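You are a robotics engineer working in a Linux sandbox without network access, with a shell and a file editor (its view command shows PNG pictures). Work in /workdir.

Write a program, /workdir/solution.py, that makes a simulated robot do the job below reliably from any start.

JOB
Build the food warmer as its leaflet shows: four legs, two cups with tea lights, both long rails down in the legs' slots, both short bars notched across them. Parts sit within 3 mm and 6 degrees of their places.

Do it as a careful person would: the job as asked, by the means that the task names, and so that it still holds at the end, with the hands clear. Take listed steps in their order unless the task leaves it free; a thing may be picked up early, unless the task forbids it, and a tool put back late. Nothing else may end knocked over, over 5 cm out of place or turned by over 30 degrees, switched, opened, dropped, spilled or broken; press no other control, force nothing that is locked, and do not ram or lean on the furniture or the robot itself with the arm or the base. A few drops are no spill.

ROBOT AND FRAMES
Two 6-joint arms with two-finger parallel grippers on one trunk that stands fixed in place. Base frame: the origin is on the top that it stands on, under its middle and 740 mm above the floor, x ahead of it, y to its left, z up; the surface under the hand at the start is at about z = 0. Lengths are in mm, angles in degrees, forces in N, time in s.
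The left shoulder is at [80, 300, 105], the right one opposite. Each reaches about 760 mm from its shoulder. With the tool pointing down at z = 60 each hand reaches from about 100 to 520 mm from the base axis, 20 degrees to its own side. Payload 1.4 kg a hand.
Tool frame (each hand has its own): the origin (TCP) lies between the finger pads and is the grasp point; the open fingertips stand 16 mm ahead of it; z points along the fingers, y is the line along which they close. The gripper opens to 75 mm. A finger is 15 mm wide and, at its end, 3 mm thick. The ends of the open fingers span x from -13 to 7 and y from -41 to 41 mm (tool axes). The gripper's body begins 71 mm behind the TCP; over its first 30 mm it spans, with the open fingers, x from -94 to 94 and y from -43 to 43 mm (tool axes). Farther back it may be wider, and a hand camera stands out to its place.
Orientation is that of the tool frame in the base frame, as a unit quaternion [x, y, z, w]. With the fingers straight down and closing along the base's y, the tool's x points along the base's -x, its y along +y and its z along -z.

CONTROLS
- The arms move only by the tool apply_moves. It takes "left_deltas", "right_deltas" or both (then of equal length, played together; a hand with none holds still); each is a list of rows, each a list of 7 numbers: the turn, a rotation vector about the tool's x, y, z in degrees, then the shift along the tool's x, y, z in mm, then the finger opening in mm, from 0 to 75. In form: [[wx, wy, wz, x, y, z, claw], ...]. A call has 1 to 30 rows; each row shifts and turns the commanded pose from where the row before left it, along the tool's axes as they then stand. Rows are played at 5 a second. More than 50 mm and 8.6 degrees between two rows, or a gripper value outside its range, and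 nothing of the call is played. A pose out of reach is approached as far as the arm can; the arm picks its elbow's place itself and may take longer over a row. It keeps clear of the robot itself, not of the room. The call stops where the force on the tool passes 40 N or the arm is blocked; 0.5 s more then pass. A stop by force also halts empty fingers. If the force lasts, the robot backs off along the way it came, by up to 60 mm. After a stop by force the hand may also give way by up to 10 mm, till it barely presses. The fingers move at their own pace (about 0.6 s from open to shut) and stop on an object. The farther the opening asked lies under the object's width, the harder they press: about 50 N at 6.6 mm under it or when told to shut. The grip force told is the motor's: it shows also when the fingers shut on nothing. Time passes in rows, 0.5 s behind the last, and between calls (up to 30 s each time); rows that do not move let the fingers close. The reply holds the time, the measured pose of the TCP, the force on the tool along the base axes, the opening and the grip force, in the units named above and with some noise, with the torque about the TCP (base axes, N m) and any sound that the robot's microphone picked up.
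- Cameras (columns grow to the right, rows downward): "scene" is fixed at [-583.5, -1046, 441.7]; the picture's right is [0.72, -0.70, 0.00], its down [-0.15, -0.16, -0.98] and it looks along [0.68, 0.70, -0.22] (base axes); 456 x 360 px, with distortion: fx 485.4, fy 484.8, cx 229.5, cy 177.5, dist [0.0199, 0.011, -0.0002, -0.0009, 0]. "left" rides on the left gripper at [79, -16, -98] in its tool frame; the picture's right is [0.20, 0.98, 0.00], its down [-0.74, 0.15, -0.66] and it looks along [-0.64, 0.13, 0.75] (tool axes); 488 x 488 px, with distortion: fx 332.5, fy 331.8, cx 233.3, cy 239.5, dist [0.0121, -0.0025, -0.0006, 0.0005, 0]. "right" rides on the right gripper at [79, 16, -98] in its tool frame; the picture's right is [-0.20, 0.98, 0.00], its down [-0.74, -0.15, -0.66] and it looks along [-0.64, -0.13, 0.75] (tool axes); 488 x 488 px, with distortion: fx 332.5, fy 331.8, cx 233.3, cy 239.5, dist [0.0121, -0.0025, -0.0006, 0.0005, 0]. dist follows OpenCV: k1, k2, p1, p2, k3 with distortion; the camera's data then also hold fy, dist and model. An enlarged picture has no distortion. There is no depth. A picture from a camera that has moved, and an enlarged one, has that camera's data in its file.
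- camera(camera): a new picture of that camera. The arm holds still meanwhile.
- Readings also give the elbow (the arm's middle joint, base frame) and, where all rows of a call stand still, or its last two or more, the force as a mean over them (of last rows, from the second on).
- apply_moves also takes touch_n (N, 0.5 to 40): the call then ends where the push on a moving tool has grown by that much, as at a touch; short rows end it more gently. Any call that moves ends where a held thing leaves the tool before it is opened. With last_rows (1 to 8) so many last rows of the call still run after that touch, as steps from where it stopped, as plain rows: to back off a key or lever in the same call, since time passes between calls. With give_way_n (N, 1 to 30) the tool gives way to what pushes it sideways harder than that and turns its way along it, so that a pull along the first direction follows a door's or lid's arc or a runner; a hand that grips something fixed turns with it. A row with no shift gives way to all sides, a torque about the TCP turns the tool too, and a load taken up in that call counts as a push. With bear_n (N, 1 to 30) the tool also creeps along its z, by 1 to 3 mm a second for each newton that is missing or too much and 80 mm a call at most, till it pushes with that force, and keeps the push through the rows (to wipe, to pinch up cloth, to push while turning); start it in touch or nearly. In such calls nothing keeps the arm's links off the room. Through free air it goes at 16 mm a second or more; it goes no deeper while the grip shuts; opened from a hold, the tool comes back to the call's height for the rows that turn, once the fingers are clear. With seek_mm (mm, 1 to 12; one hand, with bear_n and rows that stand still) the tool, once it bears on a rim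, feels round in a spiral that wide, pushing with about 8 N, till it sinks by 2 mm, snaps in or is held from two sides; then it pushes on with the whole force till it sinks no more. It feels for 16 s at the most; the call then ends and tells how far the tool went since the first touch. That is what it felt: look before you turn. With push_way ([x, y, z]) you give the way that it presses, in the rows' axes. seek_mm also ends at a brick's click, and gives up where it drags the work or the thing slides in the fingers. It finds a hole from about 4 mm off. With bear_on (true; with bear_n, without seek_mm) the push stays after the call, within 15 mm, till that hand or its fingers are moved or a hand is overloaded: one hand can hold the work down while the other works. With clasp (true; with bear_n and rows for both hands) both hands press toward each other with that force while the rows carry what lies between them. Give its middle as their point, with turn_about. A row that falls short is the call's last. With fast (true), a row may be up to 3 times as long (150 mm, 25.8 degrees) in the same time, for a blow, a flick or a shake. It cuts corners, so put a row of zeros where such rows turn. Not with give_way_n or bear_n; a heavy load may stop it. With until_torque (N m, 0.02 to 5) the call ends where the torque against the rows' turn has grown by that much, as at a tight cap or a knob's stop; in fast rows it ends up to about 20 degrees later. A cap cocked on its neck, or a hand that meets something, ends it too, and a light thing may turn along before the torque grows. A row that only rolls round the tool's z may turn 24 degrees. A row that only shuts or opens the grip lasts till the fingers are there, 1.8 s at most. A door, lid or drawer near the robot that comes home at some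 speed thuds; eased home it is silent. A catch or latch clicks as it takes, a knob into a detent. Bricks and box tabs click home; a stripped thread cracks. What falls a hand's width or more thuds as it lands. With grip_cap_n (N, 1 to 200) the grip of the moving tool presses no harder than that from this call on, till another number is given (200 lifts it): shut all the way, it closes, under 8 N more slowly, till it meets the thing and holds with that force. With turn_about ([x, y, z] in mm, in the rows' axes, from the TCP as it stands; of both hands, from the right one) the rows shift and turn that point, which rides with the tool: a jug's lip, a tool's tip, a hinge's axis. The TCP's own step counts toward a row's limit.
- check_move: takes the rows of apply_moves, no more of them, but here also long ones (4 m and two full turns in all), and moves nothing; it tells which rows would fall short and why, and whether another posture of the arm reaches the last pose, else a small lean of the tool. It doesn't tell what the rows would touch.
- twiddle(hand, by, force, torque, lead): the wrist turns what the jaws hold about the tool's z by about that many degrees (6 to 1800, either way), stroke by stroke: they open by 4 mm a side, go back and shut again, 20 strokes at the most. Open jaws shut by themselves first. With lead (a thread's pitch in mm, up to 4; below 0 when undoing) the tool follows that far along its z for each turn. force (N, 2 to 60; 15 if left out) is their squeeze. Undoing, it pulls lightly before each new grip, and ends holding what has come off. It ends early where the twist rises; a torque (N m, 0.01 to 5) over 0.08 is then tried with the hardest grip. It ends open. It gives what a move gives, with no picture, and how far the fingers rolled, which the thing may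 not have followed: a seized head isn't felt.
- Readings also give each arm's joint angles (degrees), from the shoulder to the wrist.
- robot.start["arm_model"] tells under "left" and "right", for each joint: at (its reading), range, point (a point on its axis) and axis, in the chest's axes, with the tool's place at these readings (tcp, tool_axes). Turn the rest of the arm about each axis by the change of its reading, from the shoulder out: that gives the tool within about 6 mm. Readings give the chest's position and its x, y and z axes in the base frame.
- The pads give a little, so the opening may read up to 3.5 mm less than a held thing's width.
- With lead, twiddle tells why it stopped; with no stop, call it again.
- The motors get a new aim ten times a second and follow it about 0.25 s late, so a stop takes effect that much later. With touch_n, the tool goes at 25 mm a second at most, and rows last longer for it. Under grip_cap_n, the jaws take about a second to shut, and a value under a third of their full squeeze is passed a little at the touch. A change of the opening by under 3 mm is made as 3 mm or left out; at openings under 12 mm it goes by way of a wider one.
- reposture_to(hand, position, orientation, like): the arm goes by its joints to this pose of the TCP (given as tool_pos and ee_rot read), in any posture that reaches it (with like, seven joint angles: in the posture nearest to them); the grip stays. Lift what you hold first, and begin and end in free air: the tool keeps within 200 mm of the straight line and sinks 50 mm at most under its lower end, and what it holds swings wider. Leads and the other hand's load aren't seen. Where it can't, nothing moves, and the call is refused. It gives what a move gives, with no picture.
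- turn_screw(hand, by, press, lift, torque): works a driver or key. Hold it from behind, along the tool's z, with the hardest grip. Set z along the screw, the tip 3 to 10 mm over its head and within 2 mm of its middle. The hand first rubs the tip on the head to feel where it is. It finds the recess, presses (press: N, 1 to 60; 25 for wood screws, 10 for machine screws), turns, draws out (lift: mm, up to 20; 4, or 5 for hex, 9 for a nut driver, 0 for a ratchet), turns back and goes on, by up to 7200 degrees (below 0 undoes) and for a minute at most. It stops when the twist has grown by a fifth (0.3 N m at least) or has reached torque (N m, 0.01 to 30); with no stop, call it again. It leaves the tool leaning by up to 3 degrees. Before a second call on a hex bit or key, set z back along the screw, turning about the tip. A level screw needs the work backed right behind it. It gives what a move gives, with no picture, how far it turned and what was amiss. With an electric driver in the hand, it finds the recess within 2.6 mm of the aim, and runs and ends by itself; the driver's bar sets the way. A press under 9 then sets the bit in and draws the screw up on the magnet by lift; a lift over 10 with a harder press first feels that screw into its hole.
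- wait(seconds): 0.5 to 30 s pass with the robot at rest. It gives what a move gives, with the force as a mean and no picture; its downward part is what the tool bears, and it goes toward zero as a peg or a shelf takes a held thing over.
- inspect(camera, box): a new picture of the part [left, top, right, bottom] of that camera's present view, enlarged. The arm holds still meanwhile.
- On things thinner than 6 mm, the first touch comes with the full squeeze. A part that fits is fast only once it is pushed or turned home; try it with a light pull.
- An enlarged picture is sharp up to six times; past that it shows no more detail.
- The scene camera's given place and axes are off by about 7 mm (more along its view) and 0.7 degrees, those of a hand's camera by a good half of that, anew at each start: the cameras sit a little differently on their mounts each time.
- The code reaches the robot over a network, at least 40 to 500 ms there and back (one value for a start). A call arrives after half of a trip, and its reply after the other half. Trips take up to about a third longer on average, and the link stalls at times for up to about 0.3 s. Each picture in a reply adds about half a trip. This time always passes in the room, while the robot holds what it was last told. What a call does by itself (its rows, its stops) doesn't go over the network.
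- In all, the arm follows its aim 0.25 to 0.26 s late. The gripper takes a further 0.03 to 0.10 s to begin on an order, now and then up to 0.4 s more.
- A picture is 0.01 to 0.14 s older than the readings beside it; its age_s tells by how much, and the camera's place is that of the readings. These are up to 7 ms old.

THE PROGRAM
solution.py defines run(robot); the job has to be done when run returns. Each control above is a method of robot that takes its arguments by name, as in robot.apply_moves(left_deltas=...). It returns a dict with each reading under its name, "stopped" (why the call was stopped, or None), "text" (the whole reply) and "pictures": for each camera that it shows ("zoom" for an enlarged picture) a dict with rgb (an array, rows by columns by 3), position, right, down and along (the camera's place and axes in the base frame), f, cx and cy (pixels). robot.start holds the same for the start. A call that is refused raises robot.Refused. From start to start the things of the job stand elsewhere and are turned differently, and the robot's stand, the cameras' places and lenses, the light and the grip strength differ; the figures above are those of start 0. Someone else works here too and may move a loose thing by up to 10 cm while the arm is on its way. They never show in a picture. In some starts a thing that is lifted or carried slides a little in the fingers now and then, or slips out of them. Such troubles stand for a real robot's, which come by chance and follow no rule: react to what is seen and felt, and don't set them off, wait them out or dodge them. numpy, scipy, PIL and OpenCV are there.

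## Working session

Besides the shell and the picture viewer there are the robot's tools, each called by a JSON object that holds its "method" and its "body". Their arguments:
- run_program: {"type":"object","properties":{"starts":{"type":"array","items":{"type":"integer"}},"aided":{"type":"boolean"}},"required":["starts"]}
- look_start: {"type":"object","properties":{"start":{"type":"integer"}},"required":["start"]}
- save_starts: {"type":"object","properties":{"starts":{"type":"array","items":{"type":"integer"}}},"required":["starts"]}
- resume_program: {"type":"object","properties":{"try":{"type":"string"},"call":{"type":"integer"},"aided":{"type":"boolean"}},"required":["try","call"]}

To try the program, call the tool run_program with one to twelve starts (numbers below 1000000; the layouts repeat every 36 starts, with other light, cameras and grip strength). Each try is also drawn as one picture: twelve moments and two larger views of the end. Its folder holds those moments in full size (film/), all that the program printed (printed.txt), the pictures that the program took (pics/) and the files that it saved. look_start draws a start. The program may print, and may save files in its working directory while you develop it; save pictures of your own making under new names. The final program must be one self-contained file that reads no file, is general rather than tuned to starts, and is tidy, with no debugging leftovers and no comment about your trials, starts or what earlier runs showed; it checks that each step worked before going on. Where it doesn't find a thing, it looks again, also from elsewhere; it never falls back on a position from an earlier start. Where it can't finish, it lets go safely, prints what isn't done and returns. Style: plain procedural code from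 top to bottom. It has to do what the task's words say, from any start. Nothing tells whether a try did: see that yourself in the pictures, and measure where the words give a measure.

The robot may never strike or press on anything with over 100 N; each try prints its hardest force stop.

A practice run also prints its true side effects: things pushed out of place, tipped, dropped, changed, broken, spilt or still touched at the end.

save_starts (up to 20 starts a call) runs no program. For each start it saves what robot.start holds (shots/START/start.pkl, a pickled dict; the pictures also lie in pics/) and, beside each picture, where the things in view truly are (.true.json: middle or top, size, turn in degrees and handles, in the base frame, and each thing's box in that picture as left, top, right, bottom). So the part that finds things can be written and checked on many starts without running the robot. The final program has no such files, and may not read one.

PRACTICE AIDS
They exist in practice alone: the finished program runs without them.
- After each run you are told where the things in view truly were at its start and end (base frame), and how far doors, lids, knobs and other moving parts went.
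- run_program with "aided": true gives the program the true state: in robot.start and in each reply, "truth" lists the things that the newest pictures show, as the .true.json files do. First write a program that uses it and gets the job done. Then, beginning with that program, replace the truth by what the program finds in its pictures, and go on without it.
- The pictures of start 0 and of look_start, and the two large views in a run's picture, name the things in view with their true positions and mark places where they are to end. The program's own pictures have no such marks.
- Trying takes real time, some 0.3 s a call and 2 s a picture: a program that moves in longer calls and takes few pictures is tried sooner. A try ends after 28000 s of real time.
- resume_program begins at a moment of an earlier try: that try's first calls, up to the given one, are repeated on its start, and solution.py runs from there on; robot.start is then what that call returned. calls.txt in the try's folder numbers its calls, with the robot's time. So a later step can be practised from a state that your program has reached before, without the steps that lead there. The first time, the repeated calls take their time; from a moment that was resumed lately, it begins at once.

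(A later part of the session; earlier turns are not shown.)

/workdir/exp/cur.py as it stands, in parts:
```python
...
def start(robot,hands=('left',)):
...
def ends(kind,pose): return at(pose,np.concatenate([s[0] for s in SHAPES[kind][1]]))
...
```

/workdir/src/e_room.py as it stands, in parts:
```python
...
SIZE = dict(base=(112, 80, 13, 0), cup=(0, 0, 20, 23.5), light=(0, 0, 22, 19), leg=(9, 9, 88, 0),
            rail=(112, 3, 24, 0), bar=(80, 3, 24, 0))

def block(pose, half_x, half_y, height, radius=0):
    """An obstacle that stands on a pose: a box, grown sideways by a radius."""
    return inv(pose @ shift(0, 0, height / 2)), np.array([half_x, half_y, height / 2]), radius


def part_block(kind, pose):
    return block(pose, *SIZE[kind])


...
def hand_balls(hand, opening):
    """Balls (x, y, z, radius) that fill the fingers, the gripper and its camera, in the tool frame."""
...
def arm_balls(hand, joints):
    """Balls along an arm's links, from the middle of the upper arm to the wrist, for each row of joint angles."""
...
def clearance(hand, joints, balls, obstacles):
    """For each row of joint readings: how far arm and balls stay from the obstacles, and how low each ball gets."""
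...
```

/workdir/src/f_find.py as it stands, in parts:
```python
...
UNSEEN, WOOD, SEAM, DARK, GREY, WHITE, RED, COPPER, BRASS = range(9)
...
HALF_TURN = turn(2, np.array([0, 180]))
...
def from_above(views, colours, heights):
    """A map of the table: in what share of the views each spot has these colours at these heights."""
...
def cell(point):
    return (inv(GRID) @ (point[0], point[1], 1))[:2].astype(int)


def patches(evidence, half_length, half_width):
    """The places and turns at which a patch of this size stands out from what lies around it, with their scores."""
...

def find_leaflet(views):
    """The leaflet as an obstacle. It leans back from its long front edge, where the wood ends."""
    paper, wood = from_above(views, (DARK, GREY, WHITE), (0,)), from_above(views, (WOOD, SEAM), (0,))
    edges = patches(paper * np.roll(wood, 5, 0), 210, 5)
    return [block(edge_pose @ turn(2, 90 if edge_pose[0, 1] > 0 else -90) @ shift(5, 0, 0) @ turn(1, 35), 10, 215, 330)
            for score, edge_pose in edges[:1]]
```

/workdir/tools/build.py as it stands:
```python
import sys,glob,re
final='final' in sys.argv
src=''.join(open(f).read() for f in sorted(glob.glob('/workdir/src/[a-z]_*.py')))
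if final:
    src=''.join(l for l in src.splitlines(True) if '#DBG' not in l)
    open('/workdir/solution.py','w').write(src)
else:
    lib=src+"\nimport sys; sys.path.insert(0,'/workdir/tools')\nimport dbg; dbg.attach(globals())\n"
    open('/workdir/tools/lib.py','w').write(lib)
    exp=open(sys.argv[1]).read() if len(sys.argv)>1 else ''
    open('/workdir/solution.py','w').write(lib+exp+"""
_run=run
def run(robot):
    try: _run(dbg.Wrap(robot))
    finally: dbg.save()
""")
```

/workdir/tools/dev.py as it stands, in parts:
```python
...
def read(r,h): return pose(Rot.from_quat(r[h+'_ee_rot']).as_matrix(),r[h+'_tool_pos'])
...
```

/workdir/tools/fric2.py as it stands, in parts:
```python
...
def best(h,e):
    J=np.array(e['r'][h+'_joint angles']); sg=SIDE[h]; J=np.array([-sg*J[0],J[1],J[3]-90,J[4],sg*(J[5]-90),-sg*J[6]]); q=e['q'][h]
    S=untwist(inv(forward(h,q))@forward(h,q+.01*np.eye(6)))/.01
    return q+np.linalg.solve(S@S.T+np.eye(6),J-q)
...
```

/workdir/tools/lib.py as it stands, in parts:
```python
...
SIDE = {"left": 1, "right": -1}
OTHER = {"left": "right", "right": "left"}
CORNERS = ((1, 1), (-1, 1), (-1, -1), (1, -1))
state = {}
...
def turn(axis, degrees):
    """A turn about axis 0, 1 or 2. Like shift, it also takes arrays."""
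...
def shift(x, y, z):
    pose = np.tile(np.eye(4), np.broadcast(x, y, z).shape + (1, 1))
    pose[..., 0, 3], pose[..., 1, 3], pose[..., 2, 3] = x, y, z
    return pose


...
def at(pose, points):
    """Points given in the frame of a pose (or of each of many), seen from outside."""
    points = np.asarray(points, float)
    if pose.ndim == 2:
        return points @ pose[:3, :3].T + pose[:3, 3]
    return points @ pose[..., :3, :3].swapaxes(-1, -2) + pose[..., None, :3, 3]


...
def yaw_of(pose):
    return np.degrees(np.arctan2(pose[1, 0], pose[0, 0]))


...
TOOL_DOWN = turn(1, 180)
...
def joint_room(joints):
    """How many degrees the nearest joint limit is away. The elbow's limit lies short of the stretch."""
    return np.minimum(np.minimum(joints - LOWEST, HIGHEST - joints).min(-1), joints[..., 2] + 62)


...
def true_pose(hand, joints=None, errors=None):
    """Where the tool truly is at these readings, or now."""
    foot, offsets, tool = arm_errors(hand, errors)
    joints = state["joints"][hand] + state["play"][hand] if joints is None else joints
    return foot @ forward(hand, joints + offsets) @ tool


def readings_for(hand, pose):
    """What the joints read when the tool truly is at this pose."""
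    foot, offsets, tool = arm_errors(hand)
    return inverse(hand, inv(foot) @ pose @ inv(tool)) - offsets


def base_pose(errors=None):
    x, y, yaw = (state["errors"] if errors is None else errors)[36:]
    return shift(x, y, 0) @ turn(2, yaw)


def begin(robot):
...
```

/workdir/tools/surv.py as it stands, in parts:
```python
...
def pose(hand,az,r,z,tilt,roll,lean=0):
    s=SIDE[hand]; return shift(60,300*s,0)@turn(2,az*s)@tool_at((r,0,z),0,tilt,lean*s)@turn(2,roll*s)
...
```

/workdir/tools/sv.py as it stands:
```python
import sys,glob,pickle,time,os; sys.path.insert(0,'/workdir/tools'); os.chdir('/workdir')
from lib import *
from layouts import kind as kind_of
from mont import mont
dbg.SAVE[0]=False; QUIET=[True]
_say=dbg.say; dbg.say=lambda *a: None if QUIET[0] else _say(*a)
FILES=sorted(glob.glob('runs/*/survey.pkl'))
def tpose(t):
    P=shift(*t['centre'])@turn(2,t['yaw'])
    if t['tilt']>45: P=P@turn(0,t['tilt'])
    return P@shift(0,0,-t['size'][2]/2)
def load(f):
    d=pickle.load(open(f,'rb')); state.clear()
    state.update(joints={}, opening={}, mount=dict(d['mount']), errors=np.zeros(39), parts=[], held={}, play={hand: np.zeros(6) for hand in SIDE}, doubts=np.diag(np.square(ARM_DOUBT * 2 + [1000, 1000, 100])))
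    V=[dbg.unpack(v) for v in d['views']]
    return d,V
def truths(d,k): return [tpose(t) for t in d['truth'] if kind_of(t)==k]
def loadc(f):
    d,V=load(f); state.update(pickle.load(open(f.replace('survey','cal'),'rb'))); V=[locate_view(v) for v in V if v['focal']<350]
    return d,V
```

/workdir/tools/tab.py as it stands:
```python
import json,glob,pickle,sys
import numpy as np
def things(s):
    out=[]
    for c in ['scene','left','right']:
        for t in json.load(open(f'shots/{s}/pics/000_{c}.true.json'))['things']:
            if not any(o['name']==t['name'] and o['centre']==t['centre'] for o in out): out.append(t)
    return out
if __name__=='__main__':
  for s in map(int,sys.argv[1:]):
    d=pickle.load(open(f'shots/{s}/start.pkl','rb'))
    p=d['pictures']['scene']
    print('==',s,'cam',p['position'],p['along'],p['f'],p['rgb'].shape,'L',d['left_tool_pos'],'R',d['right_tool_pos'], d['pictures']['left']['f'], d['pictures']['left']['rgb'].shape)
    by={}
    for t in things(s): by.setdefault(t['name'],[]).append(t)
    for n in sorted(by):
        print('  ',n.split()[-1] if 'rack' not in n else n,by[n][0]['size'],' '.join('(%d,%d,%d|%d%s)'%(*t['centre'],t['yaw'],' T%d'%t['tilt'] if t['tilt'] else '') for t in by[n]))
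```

View /workdir/pics/m.png

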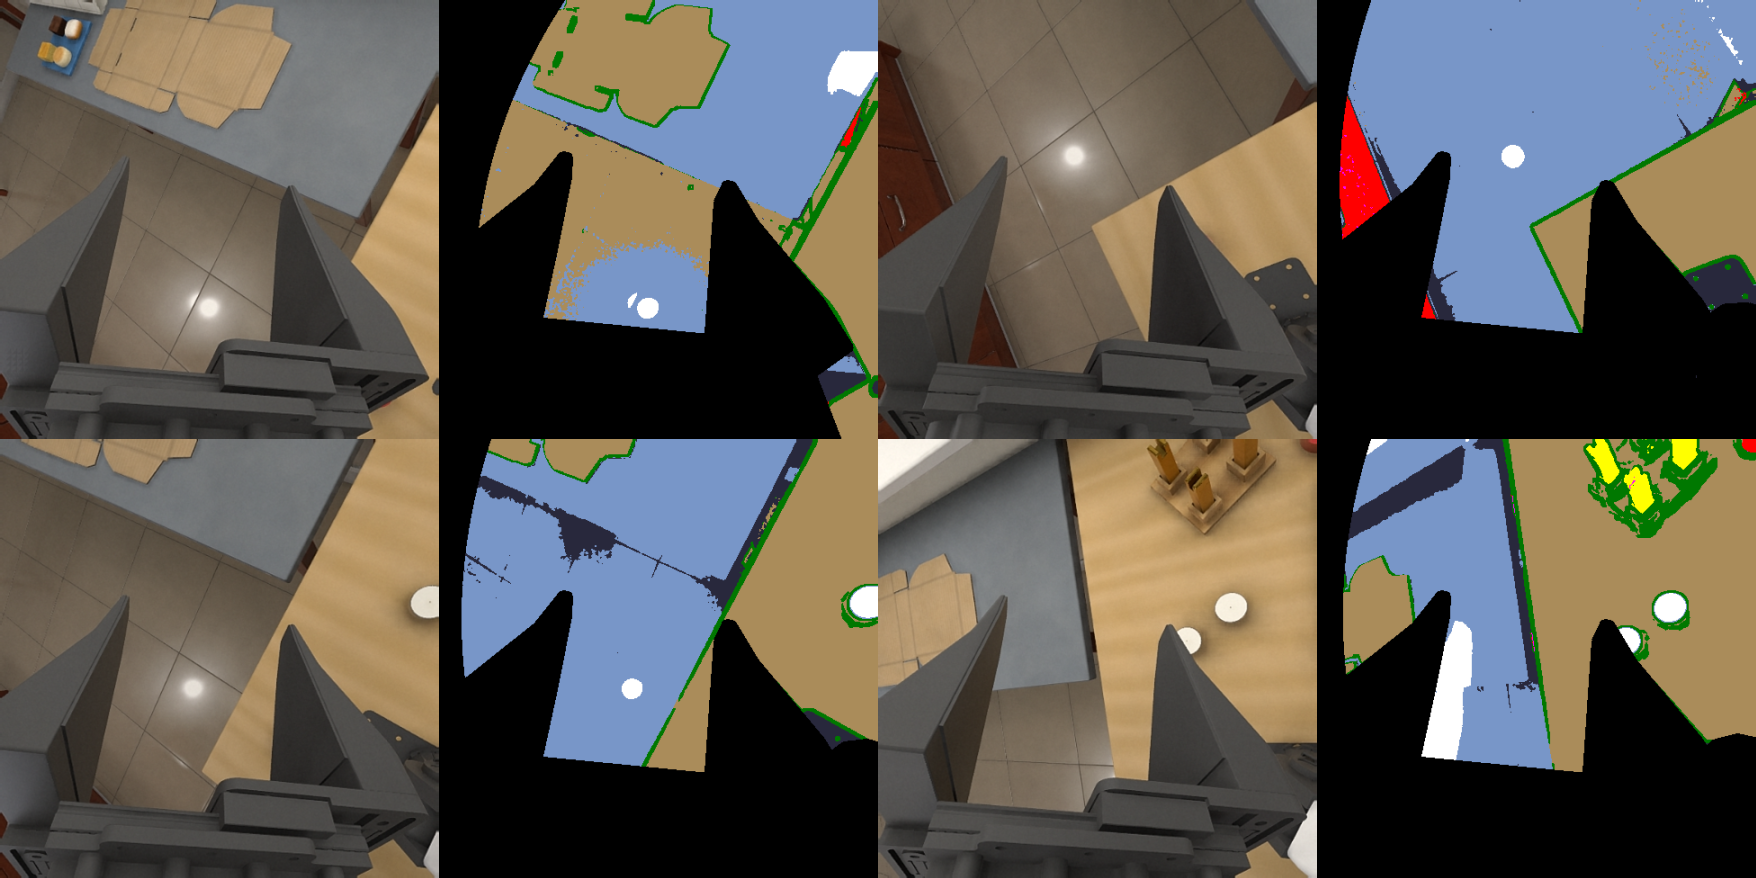

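```bash
cd /workdir && cat > src/g_plan.py <<'E'


# ---------------------------------------------------------------- planning

# The leaflet's order, with each part's place on the base.
PLACES = ([("cup", shift(x, 0, 13)) for x in (40, -40)] + [("light", shift(x, 0, 15.7)) for x in (40, -40)]
          + [("leg", shift(x, y, 13)) for x, y in np.multiply(CORNERS, (90, 56))]
          + [("rail", shift(0, y, 83)) for y in (56, -56)] + [("bar", shift(x, 0, 83) @ turn(2, 90)) for x in (42, -42)])
# How far above its place a part meets the rim that it has to pass.
ENTRY = dict(cup=6.1, light=17.3, leg=22, rail=14, bar=24)
PAD = np.array([-2, 0, 9])
SYMMETRY = {kind: turn(2, np.arange(0, 360, 15)) if SIZE[kind][3] else HALF_TURN for kind in ENTRY}


def grasp(frame, tilt):
    """The tool's pose with its pads at a frame, closing along the frame's y and tilted about it from straight down."""
    return frame @ turn(1, -tilt) @ TOOL_DOWN @ shift(*-PAD)


def tip_grasp(frame, tilt):
    """The same, but with the lowest corner of the fingertips level with the frame."""
    tool = grasp(np.eye(4), tilt)
    return frame @ shift(0, 0, -at(tool, [(7, 0, 16), (-13, 0, 16), (-35, 0, -12)])[:, 2].min()) @ tool


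def grasps_of(kind):
    """The ways to hold a part: the tool's pose in its frame, the width between the fingers, and what speaks against it."""
    found = []
    if kind in ("cup", "light"):
        for tilt in range(-21, 50, 7):
            found.append((tip_grasp(shift(0, 0, 8 if kind == "cup" else 11), tilt), 2 * SIZE[kind][3], abs(tilt - 12) / 30))
    if kind == "leg":
        for z, yaw, tilt in itertools.product((56, 68), (0, 90), range(-20, 70, 8)):
            found.append((grasp(shift(0, 0, z) @ turn(2, yaw), tilt), 18, abs(tilt - 14) / 30 + (z > 60)))
    if kind in ("rail", "bar"):
        for x, tilt in itertools.product((-62, -24, -12, 0, 12, 24, 62), range(-35, 60, 7)):
            found.append((tip_grasp(shift(x, 0, 11), tilt), 6, abs(tilt - 12) / 30 + abs(x + 24) / 30 + 2 * (abs(x) > 30)))
    return [np.array(column) for column in zip(*found)]


GRASPS = {kind: grasps_of(kind) for kind in ENTRY}


def obstacles(hand, apart_from=None):
    """All that an arm has to keep clear of."""
    base, other = base_pose(), OTHER[hand]
    blocks = [block(np.eye(4), 0, 0, 60, 48), block(turn(1, -14), 0, 0, 700, 30), block(shift(740, 0, 0), 50, 900, 900)]
    blocks += [block(shift(60, 300 * side, 0), 0, 0, 150, 42) for side in (1, -1)]
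    blocks += [block(shift(*point - (0, 0, 40)), 0, 0, 80, 45) for point in arm_balls(other, state["joints"][other])[0]]
    blocks += [block(true_pose(other) @ shift(0, 0, -170), 95, 55, 186), part_block("base", base)]
    blocks += [block(base @ shift(x, y, 0), 14, 14, 35) for x, y in np.multiply(CORNERS, (90, 56))]
    blocks += [part_block(part["kind"], pose_of(part)) for part in state["parts"] if part is not apart_from]
    return blocks + state["fixtures"]


def pose_of(part):
    return base_pose() @ part["on_base"] if "on_base" in part else part["pose"]


def reach_costs(hand, kind, pose, spare, blocks):
    """For each grasp of a part at this pose: what speaks against the best turn of it, and that tool pose."""
    poses, widths, _ = GRASPS[kind]
    tools = pose @ SYMMETRY[kind][:, None] @ poses
    joints = readings_for(hand, tools.reshape(-1, 4, 4))
    above = readings_for(hand, shift(0, 0, ENTRY[kind] + 8) @ tools.reshape(-1, 4, 4))
    room = np.minimum(joint_room(joints), joint_room(above))
    costs = np.where(room > 2, (10 / room.clip(1)) ** 2 / 4 + (joints[:, 4] / 50) ** 2 + (joints[:, 5] / 110) ** 2, np.inf)
    for width in set(widths):
        chosen = (room > 2) & (np.tile(widths, len(tools)) == width)
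        if chosen.any():
            gaps, lows = clearance(hand, joints[chosen], hand_balls(hand, min(width + spare, 75)), blocks)
            body = lows[:, :BODY_BALLS].min(1)
            gaps = np.minimum(gaps, np.minimum(body - 6, lows.min(1) + 4))
            costs[chosen] += np.where(gaps > 2, 20 / gaps.clip(1) + (40 - body).clip(0) / 8, np.inf)
    costs = costs.reshape(len(tools), -1)
    return costs.min(0), tools[costs.argmin(0), np.arange(len(poses))]
E
python - <<'E'
p='/workdir/src/e_room.py'; s=open(p).read()
s=s.replace('''

def block(''','''BODY_BALLS = 37


def block(''',1)
open(p,'w').write(s)
p='/workdir/src/f_find.py'; s=open(p).read()
i=s.index('def find_leaflet')
s=s[:i]+'''def leaflet_blocks(views):
    """Leaflets as obstacles. Each leans back from a long front edge, where the wood ends."""
    paper = [np.roll(from_above(views, (DARK, GREY, WHITE), (z,)), -round(z * 0.35), 0) for z in (0, 60)]
    wood = cv2.dilate(np.roll(from_above(views, (WOOD, SEAM), (0,)), 6, 0), np.ones((13, 1)))
    band = paper[0] * paper[1] * wood
    band[:cell((400, 0))[1]] = 0
    edges = []
    for score, edge_pose in patches(band, 210, 12):
        if score > 0.4 and all(norm(edge_pose[:2, 3] - other[:2, 3]) > 380 for other in edges):
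            edges.append(edge_pose @ turn(2, -90))
    return [leaflet_block(edge_pose @ shift(-12, 0, 0)) for edge_pose in edges]


def leaflet_block(edge_pose):
    return block(edge_pose @ turn(1, 35) @ shift(10, 0, 0), 10, 215, 330)
'''
open(p,'w').write(s)
E
python tools/build.py; cat > tools/pl.py <<'E'
from sv import *
from tab import things
MIRROR = np.array([-1, 1, 1, 1, -1, -1]); PARK=np.array((60,-36, 8, 81, -24, -108.))
LEAF={2:(583,-215),4:(583,-15),5:(583,-215),9:(583,-215),11:(583,-115),15:(583,-215),20:(583,-115),21:(583,-215),22:(533,35),24:(583,-215),26:(583,-215),30:(583,-115),31:(533,-165),32:(583,85),34:(583,-215)}
EXTRA={6:[(191,199)],32:[(501,375)]}
def setup(s):
    T=things(s); state.clear()
    class R: start=pickle.load(open('shots/%d/start.pkl'%s,'rb'))
    begin(R); state['joints']=dict(left=PARK,right=PARK*MIRROR); state['aim']=dict(state['joints'])
    B=[tpose(t) for t in T if kind_of(t)=='base'][0]; state['errors'][36:]=B[0,3],B[1,3],yaw_of(B)
    state['parts']=[dict(kind=kind_of(t),pose=tpose(t)) for t in T if kind_of(t) in ENTRY]+[dict(kind='cup',pose=shift(*p,0)) for p in EXTRA.get(s,[])]
    L=[t['centre'][:2] for t in T if kind_of(t)=='leaflet']; L=L[0] if L else LEAF[s]
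    lo=min(at(p['pose'],[(SIZE[p['kind']][0]*a,0,0) for a in(1,-1)])[:,1].min() for p in state['parts'])-65
    state['fixtures']=[leaflet_block(shift(L[0]-96,L[1],0)),block(shift(500,lo-300,0),170,300,215),block(shift(300,lo-300,0),100,300,80)]+[block(p['pose']@shift(0,0,-8),24,24,28) for p in state['parts'] if p['kind']=='leg']
if __name__=='__main__':
  for s in (map(int,sys.argv[1:]) if len(sys.argv)>1 else range(36)):
    setup(s); out=[]; t0=time.time(); todo=list(PLACES)
    while todo:
        k=todo[0][0]; best=(np.inf,); info=[]
        for part in [p for p in state['parts'] if p['kind']==k and 'on_base' not in p]:
            for h in SIDE:
                bl=obstacles(h,part); c0,t0_=reach_costs(h,k,part['pose'],20,bl); info.append('%s%.0f'%(h[0],c0.min()))
                for i,(kk,pl) in enumerate(todo):
                    if kk!=k: continue
                    c1,t1=reach_costs(h,k,base_pose()@pl,10,bl); c=c0+c1+GRASPS[k][2]; g=c.argmin(); info.append('>%.0f'%c1.min())
                    if c[g]<best[0]: best=(c[g],part,h,i,g)
        left=[p for p in state['parts'] if p['kind']==k and 'on_base' not in p]
        if not left: todo.pop(0); out.append('-'); continue
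        if best[0]==np.inf: out.append('%s:NONE[%s]'%(k,''.join(info))); left[0]['on_base']=todo.pop(0)[1]; continue
        c,part,h,i,g=best; part['on_base']=todo.pop(i)[1]; out.append('%s%s%.0f'%(k[:2],h[0].upper(),c))
    print(s,*out)
E
time python tools/pl.py
```

```text
0 cuR4 cuL4 light:NONE[l1>inf>infr1>inf>infl1>inf>infrinf>inf>inf] light:NONE[l1>infrinf>inf] leL2 leL2 leL2 leL4 raL3 raR5 baL3 baR3
1 cuR4 cuL4 light:NONE[l1>inf>infrinf>inf>infl1>inf>infr3>inf>inf] light:NONE[l1>infr3>inf] leL2 leL2 leL2 leL10 raL3 raR3 baL3 baR5
2 cuL4 cuL4 light:NONE[l1>inf>infrinf>inf>infl1>inf>infrinf>inf>inf] light:NONE[l1>infrinf>inf] leL2 leL2 leL2 leL4 raL3 raL3 baL2 baL3
3 cuL4 cuL4 light:NONE[l1>inf>infrinf>inf>infl1>inf>infr1>inf>inf] light:NONE[l1>infr1>inf] leL2 leL2 leL2 leL2 raR3 raR3 baL3 baR3
4 cuL4 cuL5 light:NONE[l1>inf>infrinf>inf>infl1>inf>infrinf>inf>inf] light:NONE[l1>infrinf>inf] leL2 leL2 leL3 leL3 raL3 raL6 baL3 baL4
5 cuL4 cuL5 light:NONE[l1>inf>infr10>inf>infl1>inf>infrinf>inf>inf] light:NONE[l1>infrinf>inf] leL2 leL2 leL2 leL2 raL3 raR4 baL3 baL4
6 cuL4 cuL4 light:NONE[l1>inf>infr1>inf>infl1>inf>infr3>inf>inf] light:NONE[l1>infr3>inf] leL2 leL2 leL2 leL2 raR2 rail:NONE[linf>1rinf>1] baR3 baL3
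7 cuL4 cuR4 light:NONE[l1>inf>infr10>inf>infl1>inf>infr1>inf>inf] light:NONE[l1>infr1>inf] leL2 leL2 leL2 leL2 raR3 raR4 baL3 baR3
8 cuL4 cuL4 light:NONE[l1>inf>infr10>inf>infl1>inf>infr1>inf>inf] light:NONE[l1>infr1>inf] leL2 leL2 leL2 leL3 raL3 raR4 baR3 baL3
9 cuL4 cuL4 light:NONE[l1>inf>infrinf>inf>infl2>inf>infrinf>inf>inf] light:NONE[l2>infrinf>inf] leL2 leL2 leL2 leL3 raR3 raL3 baL3 baL3
10 cuL5 cuL5 light:NONE[l1>inf>infr1>inf>infl1>inf>infrinf>inf>inf] light:NONE[l1>infr15>inf] leL2 leL2 leL2 leL3 raL3 raL3 baR3 baL4
11 cuL4 cuL4 light:NONE[l1>inf>infrinf>inf>infl1>inf>infr1>inf>inf] light:NONE[l1>infr1>inf] leL2 leL2 leL2 leL2 raL2 raL2 baL3 baL5
12 cuL4 cuR5 light:NONE[l1>inf>infrinf>inf>infl1>inf>infr3>inf>inf] light:NONE[l1>infr3>inf] leL2 leL2 leL2 leL2 raR3 raR3 baL3 baL3
13 cuR4 - liL3 light:NONE[l1>infr1>inf] leL2 leL2 leL2 leR4 raR3 raR5 baR4 baR4
14 cuR4 - liL3 light:NONE[l1>infr1>inf] leL2 leL2 leL2 leL2 raR3 rail:NONE[linf>1rinf>1] baL3 baR3
15 cuL4 cuL5 light:NONE[l1>inf>infr1>inf>infl1>inf>infrinf>inf>inf] light:NONE[l1>infrinf>inf] leL2 leL2 leL2 leL2 raR3 raR4 baL3 baL3
16 cuL4 cuL4 light:NONE[l1>inf>infr2>inf>infl1>inf>infr1>inf>inf] light:NONE[l1>infr1>inf] leL2 leL2 leL2 leL3 raR3 raR3 baR3 baR4
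17 cuL4 - liL3 light:NONE[l1>infrinf>inf] leL2 leL2 leL2 leL16 raR3 raR9 baR3 baL8
18 cuL4 cuL4 light:NONE[l1>inf>infr3>inf>infl1>inf>infr1>inf>inf] light:NONE[l1>infr1>inf] leL2 leL2 leL2 leL5 raR4 raL6 baL4 baR15
19 cuL4 cuL5 light:NONE[l1>inf>infr1>inf>infl1>inf>infr2>inf>inf] light:NONE[l1>infr2>inf] leL2 leL2 leL2 leL3 raR3 raR5 baL3 baR4
20 cuL4 - liL3 light:NONE[l1>infr1>inf] leL2 leL2 leL2 leL2 raL3 raL5 baL4 baL5
21 cuL4 - liL3 light:NONE[l1>infr4>inf] leL2 leL2 leL3 leL4 raR3 raL6 baL2 baL4
22 cuL4 cuL5 light:NONE[l1>inf>infrinf>inf>infl1>inf>infrinf>inf>inf] light:NONE[l1>infrinf>inf] leL2 leL2 leL2 leL2 raL3 raL3 baL3 baL4
23 cuR4 cuL4 light:NONE[l1>inf>infr1>inf>infl1>inf>infr1>inf>inf] light:NONE[l1>infr1>inf] leL2 leL2 leL2 leL3 raL2 raR3 baR3 baR5
24 cuL4 cuL5 light:NONE[l1>inf>infrinf>inf>infl1>inf>infrinf>inf>inf] light:NONE[l1>infrinf>inf] leL2 leL2 leL2 leL4 raL2 raL3 baL4 baL7
25 cuL4 cuL4 light:NONE[l1>inf>infr1>inf>infl1>inf>infr1>inf>inf] light:NONE[l1>infr1>inf] leL2 leL2 leL2 leL2 raL2 raR4 baR3 baR5
26 cuL4 cuL5 light:NONE[l1>inf>infr1>inf>infl1>inf>infr1>inf>inf] light:NONE[l1>infr1>inf] leL2 leL2 leL4 leg:NONE[l1>infrinf>inf] raL3 raL7 baL4 bar:NONE[l1>2r2>inf]
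27 cuL4 cuL4 light:NONE[l1>inf>infr10>inf>infl1>inf>infr1>inf>inf] light:NONE[l1>infr1>inf] leL2 leL2 leL2 leL4 raL2 raR3 baL4 baR7
28 cuL4 - liR3 - leL2 leL2 leL2 leL3 raR3 raR4 baR3 baL14
29 cuL4 cuL4 light:NONE[l1>inf>infrinf>inf>infl1>inf>infr1>inf>inf] light:NONE[l1>infr1>inf] leL2 leL2 leL2 leL5 raL3 raR4 baR4 baR5
30 cuL4 cuL4 light:NONE[l1>inf>infrinf>inf>infl1>inf>infrinf>inf>inf] light:NONE[l1>infrinf>inf] leL2 leL2 leL2 leL3 raL3 raL2 baL4 baL4
31 cuL4 cuL4 light:NONE[l1>inf>infrinf>inf>infl1>inf>infrinf>inf>inf] light:NONE[l1>infrinf>inf] leL2 leL2 leL2 leL3 raL2 raR5 baR3 baL3
32 cuL4 cuL5 light:NONE[l1>inf>infrinf>inf>infl1>inf>infrinf>inf>inf] light:NONE[l1>infrinf>inf] leL2 leL2 leL3 leL3 raL3 raL3 baL3 baL3
33 cuL4 cuL5 light:NONE[l1>inf>infr1>inf>infl1>inf>infr10>inf>inf] light:NONE[l1>infr10>inf] leL2 leL2 leL2 leL2 raR3 raR8 baL3 baR4
34 cuL4 cuL4 light:NONE[l1>inf>infr10>inf>infl1>inf>infrinf>inf>inf] light:NONE[l1>infrinf>inf] leL2 leL2 leL2 leL2 raL3 raR4 baL3 baL4
35 cuL4 - liL3 light:NONE[l1>infr1>inf] leL2 leL2 leL2 leL3 raR3 raR5 baL3 baR3
real	0m29.747s
user	0m29.254s
sys	0m0.664s
```

```bash
cd /workdir; ls; wc -l src/*.py; cat src/a_geometry.py src/b_models.py
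```

```text
exp
pics
runs
shots
solution.py
src
start0
tools
  162 src/a_geometry.py
  102 src/b_models.py
  177 src/c_fit.py
  145 src/d_arm.py
   77 src/e_room.py
  136 src/f_find.py
   76 src/g_plan.py
  875 total
"""Builds the food warmer: cups, tea lights, legs, rails and bars, in the order of its leaflet.

Poses are 4 x 4 matrices in the base frame, in mm and degrees. Parts are found by their colour and
measured by fitting their edges to the hand cameras' pictures. A part's frame lies in the middle of its
underside, with x along its length or its slot.
"""
import itertools

import cv2
import numpy as np
from numpy.linalg import inv, norm
from scipy.spatial import ConvexHull
from scipy.spatial.transform import Rotation

SIDE = {"left": 1, "right": -1}
OTHER = {"left": "right", "right": "left"}
CORNERS = ((1, 1), (-1, 1), (-1, -1), (1, -1))
state = {}


# ---------------------------------------------------------------- poses and solids

def turn(axis, degrees):
    """A turn about axis 0, 1 or 2. Like shift, it also takes arrays."""
    angle = np.radians(degrees)
    i, j = (axis + 1) % 3, (axis + 2) % 3
    pose = np.tile(np.eye(4), np.shape(angle) + (1, 1))
    pose[..., i, i] = pose[..., j, j] = np.cos(angle)
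    pose[..., j, i] = np.sin(angle)
    pose[..., i, j] = -np.sin(angle)
    return pose


def shift(x, y, z):
    pose = np.tile(np.eye(4), np.broadcast(x, y, z).shape + (1, 1))
    pose[..., 0, 3], pose[..., 1, 3], pose[..., 2, 3] = x, y, z
    return pose


def twist(step):
    """The pose for a shift and a rotation vector, six numbers in all."""
    step = np.asarray(step, float)
    pose = shift(step[..., 0], step[..., 1], step[..., 2])
    pose[..., :3, :3] = Rotation.from_rotvec(np.radians(step[..., 3:])).as_matrix()
    return pose


def untwist(pose):
    return np.concatenate([pose[..., :3, 3], np.degrees(Rotation.from_matrix(pose[..., :3, :3]).as_rotvec())], -1)


def at(pose, points):
    """Points given in the frame of a pose (or of each of many), seen from outside."""
    points = np.asarray(points, float)
    if pose.ndim == 2:
        return points @ pose[:3, :3].T + pose[:3, 3]
    return points @ pose[..., :3, :3].swapaxes(-1, -2) + pose[..., None, :3, 3]


def unit(vectors):
    return vectors / np.maximum(norm(vectors, axis=-1, keepdims=True), 1e-9)


def yaw_of(pose):
    return np.degrees(np.arctan2(pose[1, 0], pose[0, 0]))


def tilt_of(pose):
    return np.degrees(np.arccos(np.clip(pose[2, 2], -1, 1)))


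def carry_over(pose):
    """Takes a small twist from the frame of the pose into the outer frame."""
    axes = pose[:3, :3]
    return np.block([[axes, np.radians(np.cross(pose[:3, 3], axes.T).T)], [np.zeros((3, 3)), axes]])


def doubt(deviations, frame=np.eye(4)):
    """The covariance of a twist that has these deviations in the given frame."""
    carry = carry_over(frame)
    return carry @ np.diag(np.square(deviations)) @ carry.T


def box(low, high):
    """A solid is convex and is kept as its corners and its planes (normal, distance)."""
    low, high = np.minimum(low, high), np.maximum(low, high)
    corners = np.array(list(itertools.product(*zip(low, high))), float)
    return corners, np.c_[np.r_[np.eye(3), -np.eye(3)], np.r_[high, -low]]


def hull(corners):
    planes = np.unique(ConvexHull(corners).equations.round(4), axis=0)
    return np.array(corners, float), planes * [1, 1, 1, -1]


def rim(radius, z, count, centre=(0, 0)):
    angle = np.arange(count) * 2 * np.pi / count
    return np.c_[centre[0] + radius * np.cos(angle), centre[1] + radius * np.sin(angle), np.full(count, z)]


def drum(radius, low, high, centre=(0, 0), count=16):
    return hull(np.r_[rim(radius, low, count, centre), rim(radius, high, count, centre)])


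def placed(solids, pose):
    moved = []
    for corners, planes in solids:
        normals = planes[:, :3] @ pose[:3, :3].T
        moved.append((at(pose, corners), np.c_[normals, planes[:, 3] + normals @ pose[:3, 3]]))
    return moved


def hidden(points, eye, solids, grow):
    """Which of the points lie behind a solid as seen from the eye."""
    result = np.zeros(len(points), bool)
    for _, planes in solids:
        rate = (points - eye) @ planes[:, :3].T
        rate[np.abs(rate) < 1e-9] = 1e-9
        cut = (planes[:, 3] + grow - planes[:, :3] @ eye) / rate
        result |= np.where(rate < 0, cut, 0).max(1) < np.where(rate > 0, cut, 1).min(1).clip(max=1)
    return result


# ---------------------------------------------------------------- the arms

UPPER_ARM, FOREARM, FOREARM_ANGLE = 264, np.hypot(245, 60), np.arctan2(60, 245)
FLANGE_TO_TOOL = turn(1, 90) @ shift(44, 0, 166.3)
LOWEST, HIGHEST = np.array([-140, -88, -88, -88, -88, -118]), np.array([140, 118, 85, 88, 88, 118])
TOOL_DOWN = turn(1, 180)


def links(hand, joints):
    """The frames of elbow, wrist, hand root and tool at these joint angles."""
    q = np.moveaxis(joints, -1, 0)
    elbow = shift(60, 300 * SIDE[hand], 105) @ turn(2, q[0]) @ shift(20, 0, 0) @ turn(1, q[1]) @ shift(0, 0, UPPER_ARM)
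    wrist = elbow @ turn(1, q[2]) @ shift(245, 0, 60)
    root = wrist @ turn(1, q[3]) @ shift(74, 0, 0)
    return elbow, wrist, root, root @ turn(2, q[4]) @ turn(0, q[5]) @ FLANGE_TO_TOOL


def forward(hand, joints):
    return links(hand, joints)[3]


def inverse(hand, pose):
    """The joint angles for a pose of the tool, or for each of many. A stretched elbow is past its limit."""
    flange = shift(-60, -300 * SIDE[hand], -105) @ pose @ inv(FLANGE_TO_TOOL)
    swing = np.arctan2(flange[..., 1, 3], flange[..., 0, 3])
    flange = turn(2, -np.degrees(swing)) @ flange
    side = np.arcsin(np.clip(flange[..., 1, 0], -1, 1))
    pitch = np.arctan2(-flange[..., 2, 0], flange[..., 0, 0])
    roll = np.arctan2(-flange[..., 1, 2], flange[..., 1, 1])
    out, up = flange[..., 0, 3] - 20 - 74 * np.cos(pitch), flange[..., 2, 3] + 74 * np.sin(pitch)
    bend = np.arccos(np.clip((out ** 2 + up ** 2 - UPPER_ARM ** 2 - FOREARM ** 2) / (2 * UPPER_ARM * FOREARM), -1, 1))
    shoulder = np.arctan2(out, up) - np.arctan2(FOREARM * np.sin(bend), UPPER_ARM + FOREARM * np.cos(bend))
    elbow = bend + FOREARM_ANGLE - np.pi / 2
    return np.degrees(np.stack([swing, shoulder, elbow, pitch - shoulder - elbow, side, roll], -1))


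def joint_room(joints):
    """How many degrees the nearest joint limit is away. The elbow's limit lies short of the stretch."""
    return np.minimum(np.minimum(joints - LOWEST, HIGHEST - joints).min(-1), joints[..., 2] + 62)


# ---------------------------------------------------------------- the shapes of parts and fingers

def edge(start, end, radius=0, outward=(0, 0, 0)):
    """With a radius it is the outline of a rounded edge, which shows only toward the outward side."""
    return [np.r_[start, end, radius, outward]]


def loop(points):
    return [e for a, b in zip(points, np.roll(points, -1, 0)) for e in edge(a, b)]


def circle(radius, z, centre=(0, 0)):
    return loop(rim(radius * 1.001, z, 48, centre))


def square(half, z, centre=(0, 0)):
    return loop([(centre[0] + a * half, centre[1] + b * half, z) for a, b in CORNERS])


def tube(inner, outer, low, high):
    stave = [box((inner + 0.1, -0.14 * outer, low), (0.99 * outer, 0.14 * outer, high))]
    return [solid for angle in range(0, 360, 15) for solid in placed(stave, turn(2, angle))]


def base_shape():
    edges, solids = [], [box((-111, -79, 1), (111, 79, 12)), box((-109, -77, 0), (109, 77, 13))]
    for s in (1, -1):
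        edges += edge((-109, s * 77, 10), (109, s * 77, 10), 3, (0, s * 0.7, 0.7))
        edges += edge((s * 109, -77, 10), (s * 109, 77, 10), 3, (s * 0.7, 0, 0.7))
        edges += circle(27.1, 19.1, (s * 40, 0)) + circle(24.3, 19.1, (s * 40, 0))
    for x, y in np.multiply(CORNERS, (90, 56)):
        edges += square(13.73, 35, (x, y)) + square(9.55, 35, (x, y))
        for a, b in np.multiply(CORNERS, 13.73):
            edges += edge((x + a, y + b, 16), (x + a, y + b, 35))
        solids.append(box((x - 13.73, y - 13.73, 13), (x + 13.73, y + 13.73, 35)))
    return edges, solids


def cup_shape():
    edges = circle(23.5, 20) + circle(20.7, 20) + circle(23.5, 0)
    edges += edge((0, 0, 0), (0, 0, 20), 23.5) + edge((0, 0, 20), (0, 0, 0), 23.5)
    return edges, tube(19.8, 23.5, 0, 20) + [drum(23.2, 0, 2.7)]


def light_shape():
    edges = circle(19, 22) + circle(19, 0) + edge((0, 0, 0), (0, 0, 22), 19) + edge((0, 0, 22), (0, 0, 0), 19)
    return edges, [drum(19, 0, 21.9, count=32)]


def leg_shape():
    edges = square(8.85, 2) + square(8.9, 74)
    for a, b in CORNERS:
        edges += edge((a * 8.87, b * 8.87, 2), (a * 8.87, b * 8.87, 86.7)) + edge((a * 9, b * 3.7, 74), (a * 9, b * 3.7, 86.7))
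        edges += edge((-7.5, a * (6.3 + 1.2 * b), 86.5), (7.5, a * (6.3 + 1.2 * b), 86.5), 1.5, (0, a * b * 0.7, 0.7))
        edges += edge((b * 7.5, a * 5.1, 86.5), (b * 7.5, a * 7.5, 86.5), 1.5, (b * 0.7, 0, 0.7))
    return edges, [box((-8.9, -8.9, 2), (8.9, 8.9, 74))] + [box((-8.9, a * 3.7, 74), (8.9, a * 8.9, 87.3)) for a in (1, -1)]


def strip_shape(half_outline, blocks):
    """A flat part 6 mm thick, from half of its outline and the blocks (x0, x1, z0, z1) that fill that half."""
    outline = half_outline + [(-x, z) for x, z in half_outline[::-1]]
    edges = [e for y in (3, -3) for e in loop([(x, y, z) for x, z in outline])]
    edges += [e for x, z in outline for e in edge((x, -3, z), (x, 3, z))]
    return edges, [box((s * x0, -3, z0), (s * x1, 3, z1)) for x0, x1, z0, z1 in blocks for s in (1, -1)]


def rail_shape():
    outline = [(78.4, 0), (80, 1.6), (80, 4), (100, 4), (100, 1.6), (101.6, 0), (112, 0), (112, 20.2), (108.2, 24),
               (46.7, 24), (45.7, 23), (45.7, 11.6), (38.3, 11.6), (38.3, 23), (37.3, 24)]
    return strip_shape(outline, [(0, 37.3, 0, 24), (0, 78.4, 0, 11.6), (46.7, 108.2, 4, 24), (101.6, 112, 0, 20.2)])


def bar_shape():
    outline = [(51.1, 0), (52.3, 1.2), (52.3, 12.4), (59.7, 12.4), (59.7, 1.2), (60.9, 0), (80, 0), (80, 20.2), (76.2, 24)]
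    return strip_shape(outline, [(0, 51.1, 0, 24), (0, 76.2, 12.4, 24), (60.9, 80, 0, 20.2)])


def finger_shape(opening):
    """The edges of both fingers, and the solids of the gripper that its camera sees, in the tool frame."""
    lines = [((8.4, -0.93, 13), (8.76, 2.63, -48)), ((7.32, 3.33, 12), (7.41, 6.61, -7)),
             ((7.64, 7.55, -13), (7.9, 21.01, -46)), ((-6.69, -0.33, 12), (-39.12, 1.4, -24))]
    lines += [((6.25, 0.6, 16), (6.25, 1.9, 16))] * 3
    edges, solids = [], [box((-94, -44, -85), (6, 44, -63))]
    for s in (1, -1):
        for line in lines:
            edges += edge(*(np.add(line, (0, opening / 2, 0)) * (1, s, 1)))
        solids += placed(FINGER[s], shift(0, s * opening / 2, 0))
    return np.array(edges), solids


def finger_solids(s):
    levels = [(15, -4, 0, 2.5), (-10, -25, 0.8, 6.5), (-46, -58, 2.7, 20), (-62, -94, 3.5, 22)]
    rings = [[(x, s * y, z) for x in (back, 7) for y in (inner, outer)] for z, back, inner, outer in levels]
    return [hull(a + b) for a, b in zip(rings, rings[1:])]


FINGER = {s: finger_solids(s) for s in (1, -1)}
SHAPES = {kind: (np.array(edges), solids) for kind, (edges, solids) in
          dict(base=base_shape(), cup=cup_shape(), light=light_shape(), leg=leg_shape(), rail=rail_shape(),
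               bar=bar_shape()).items()}
```

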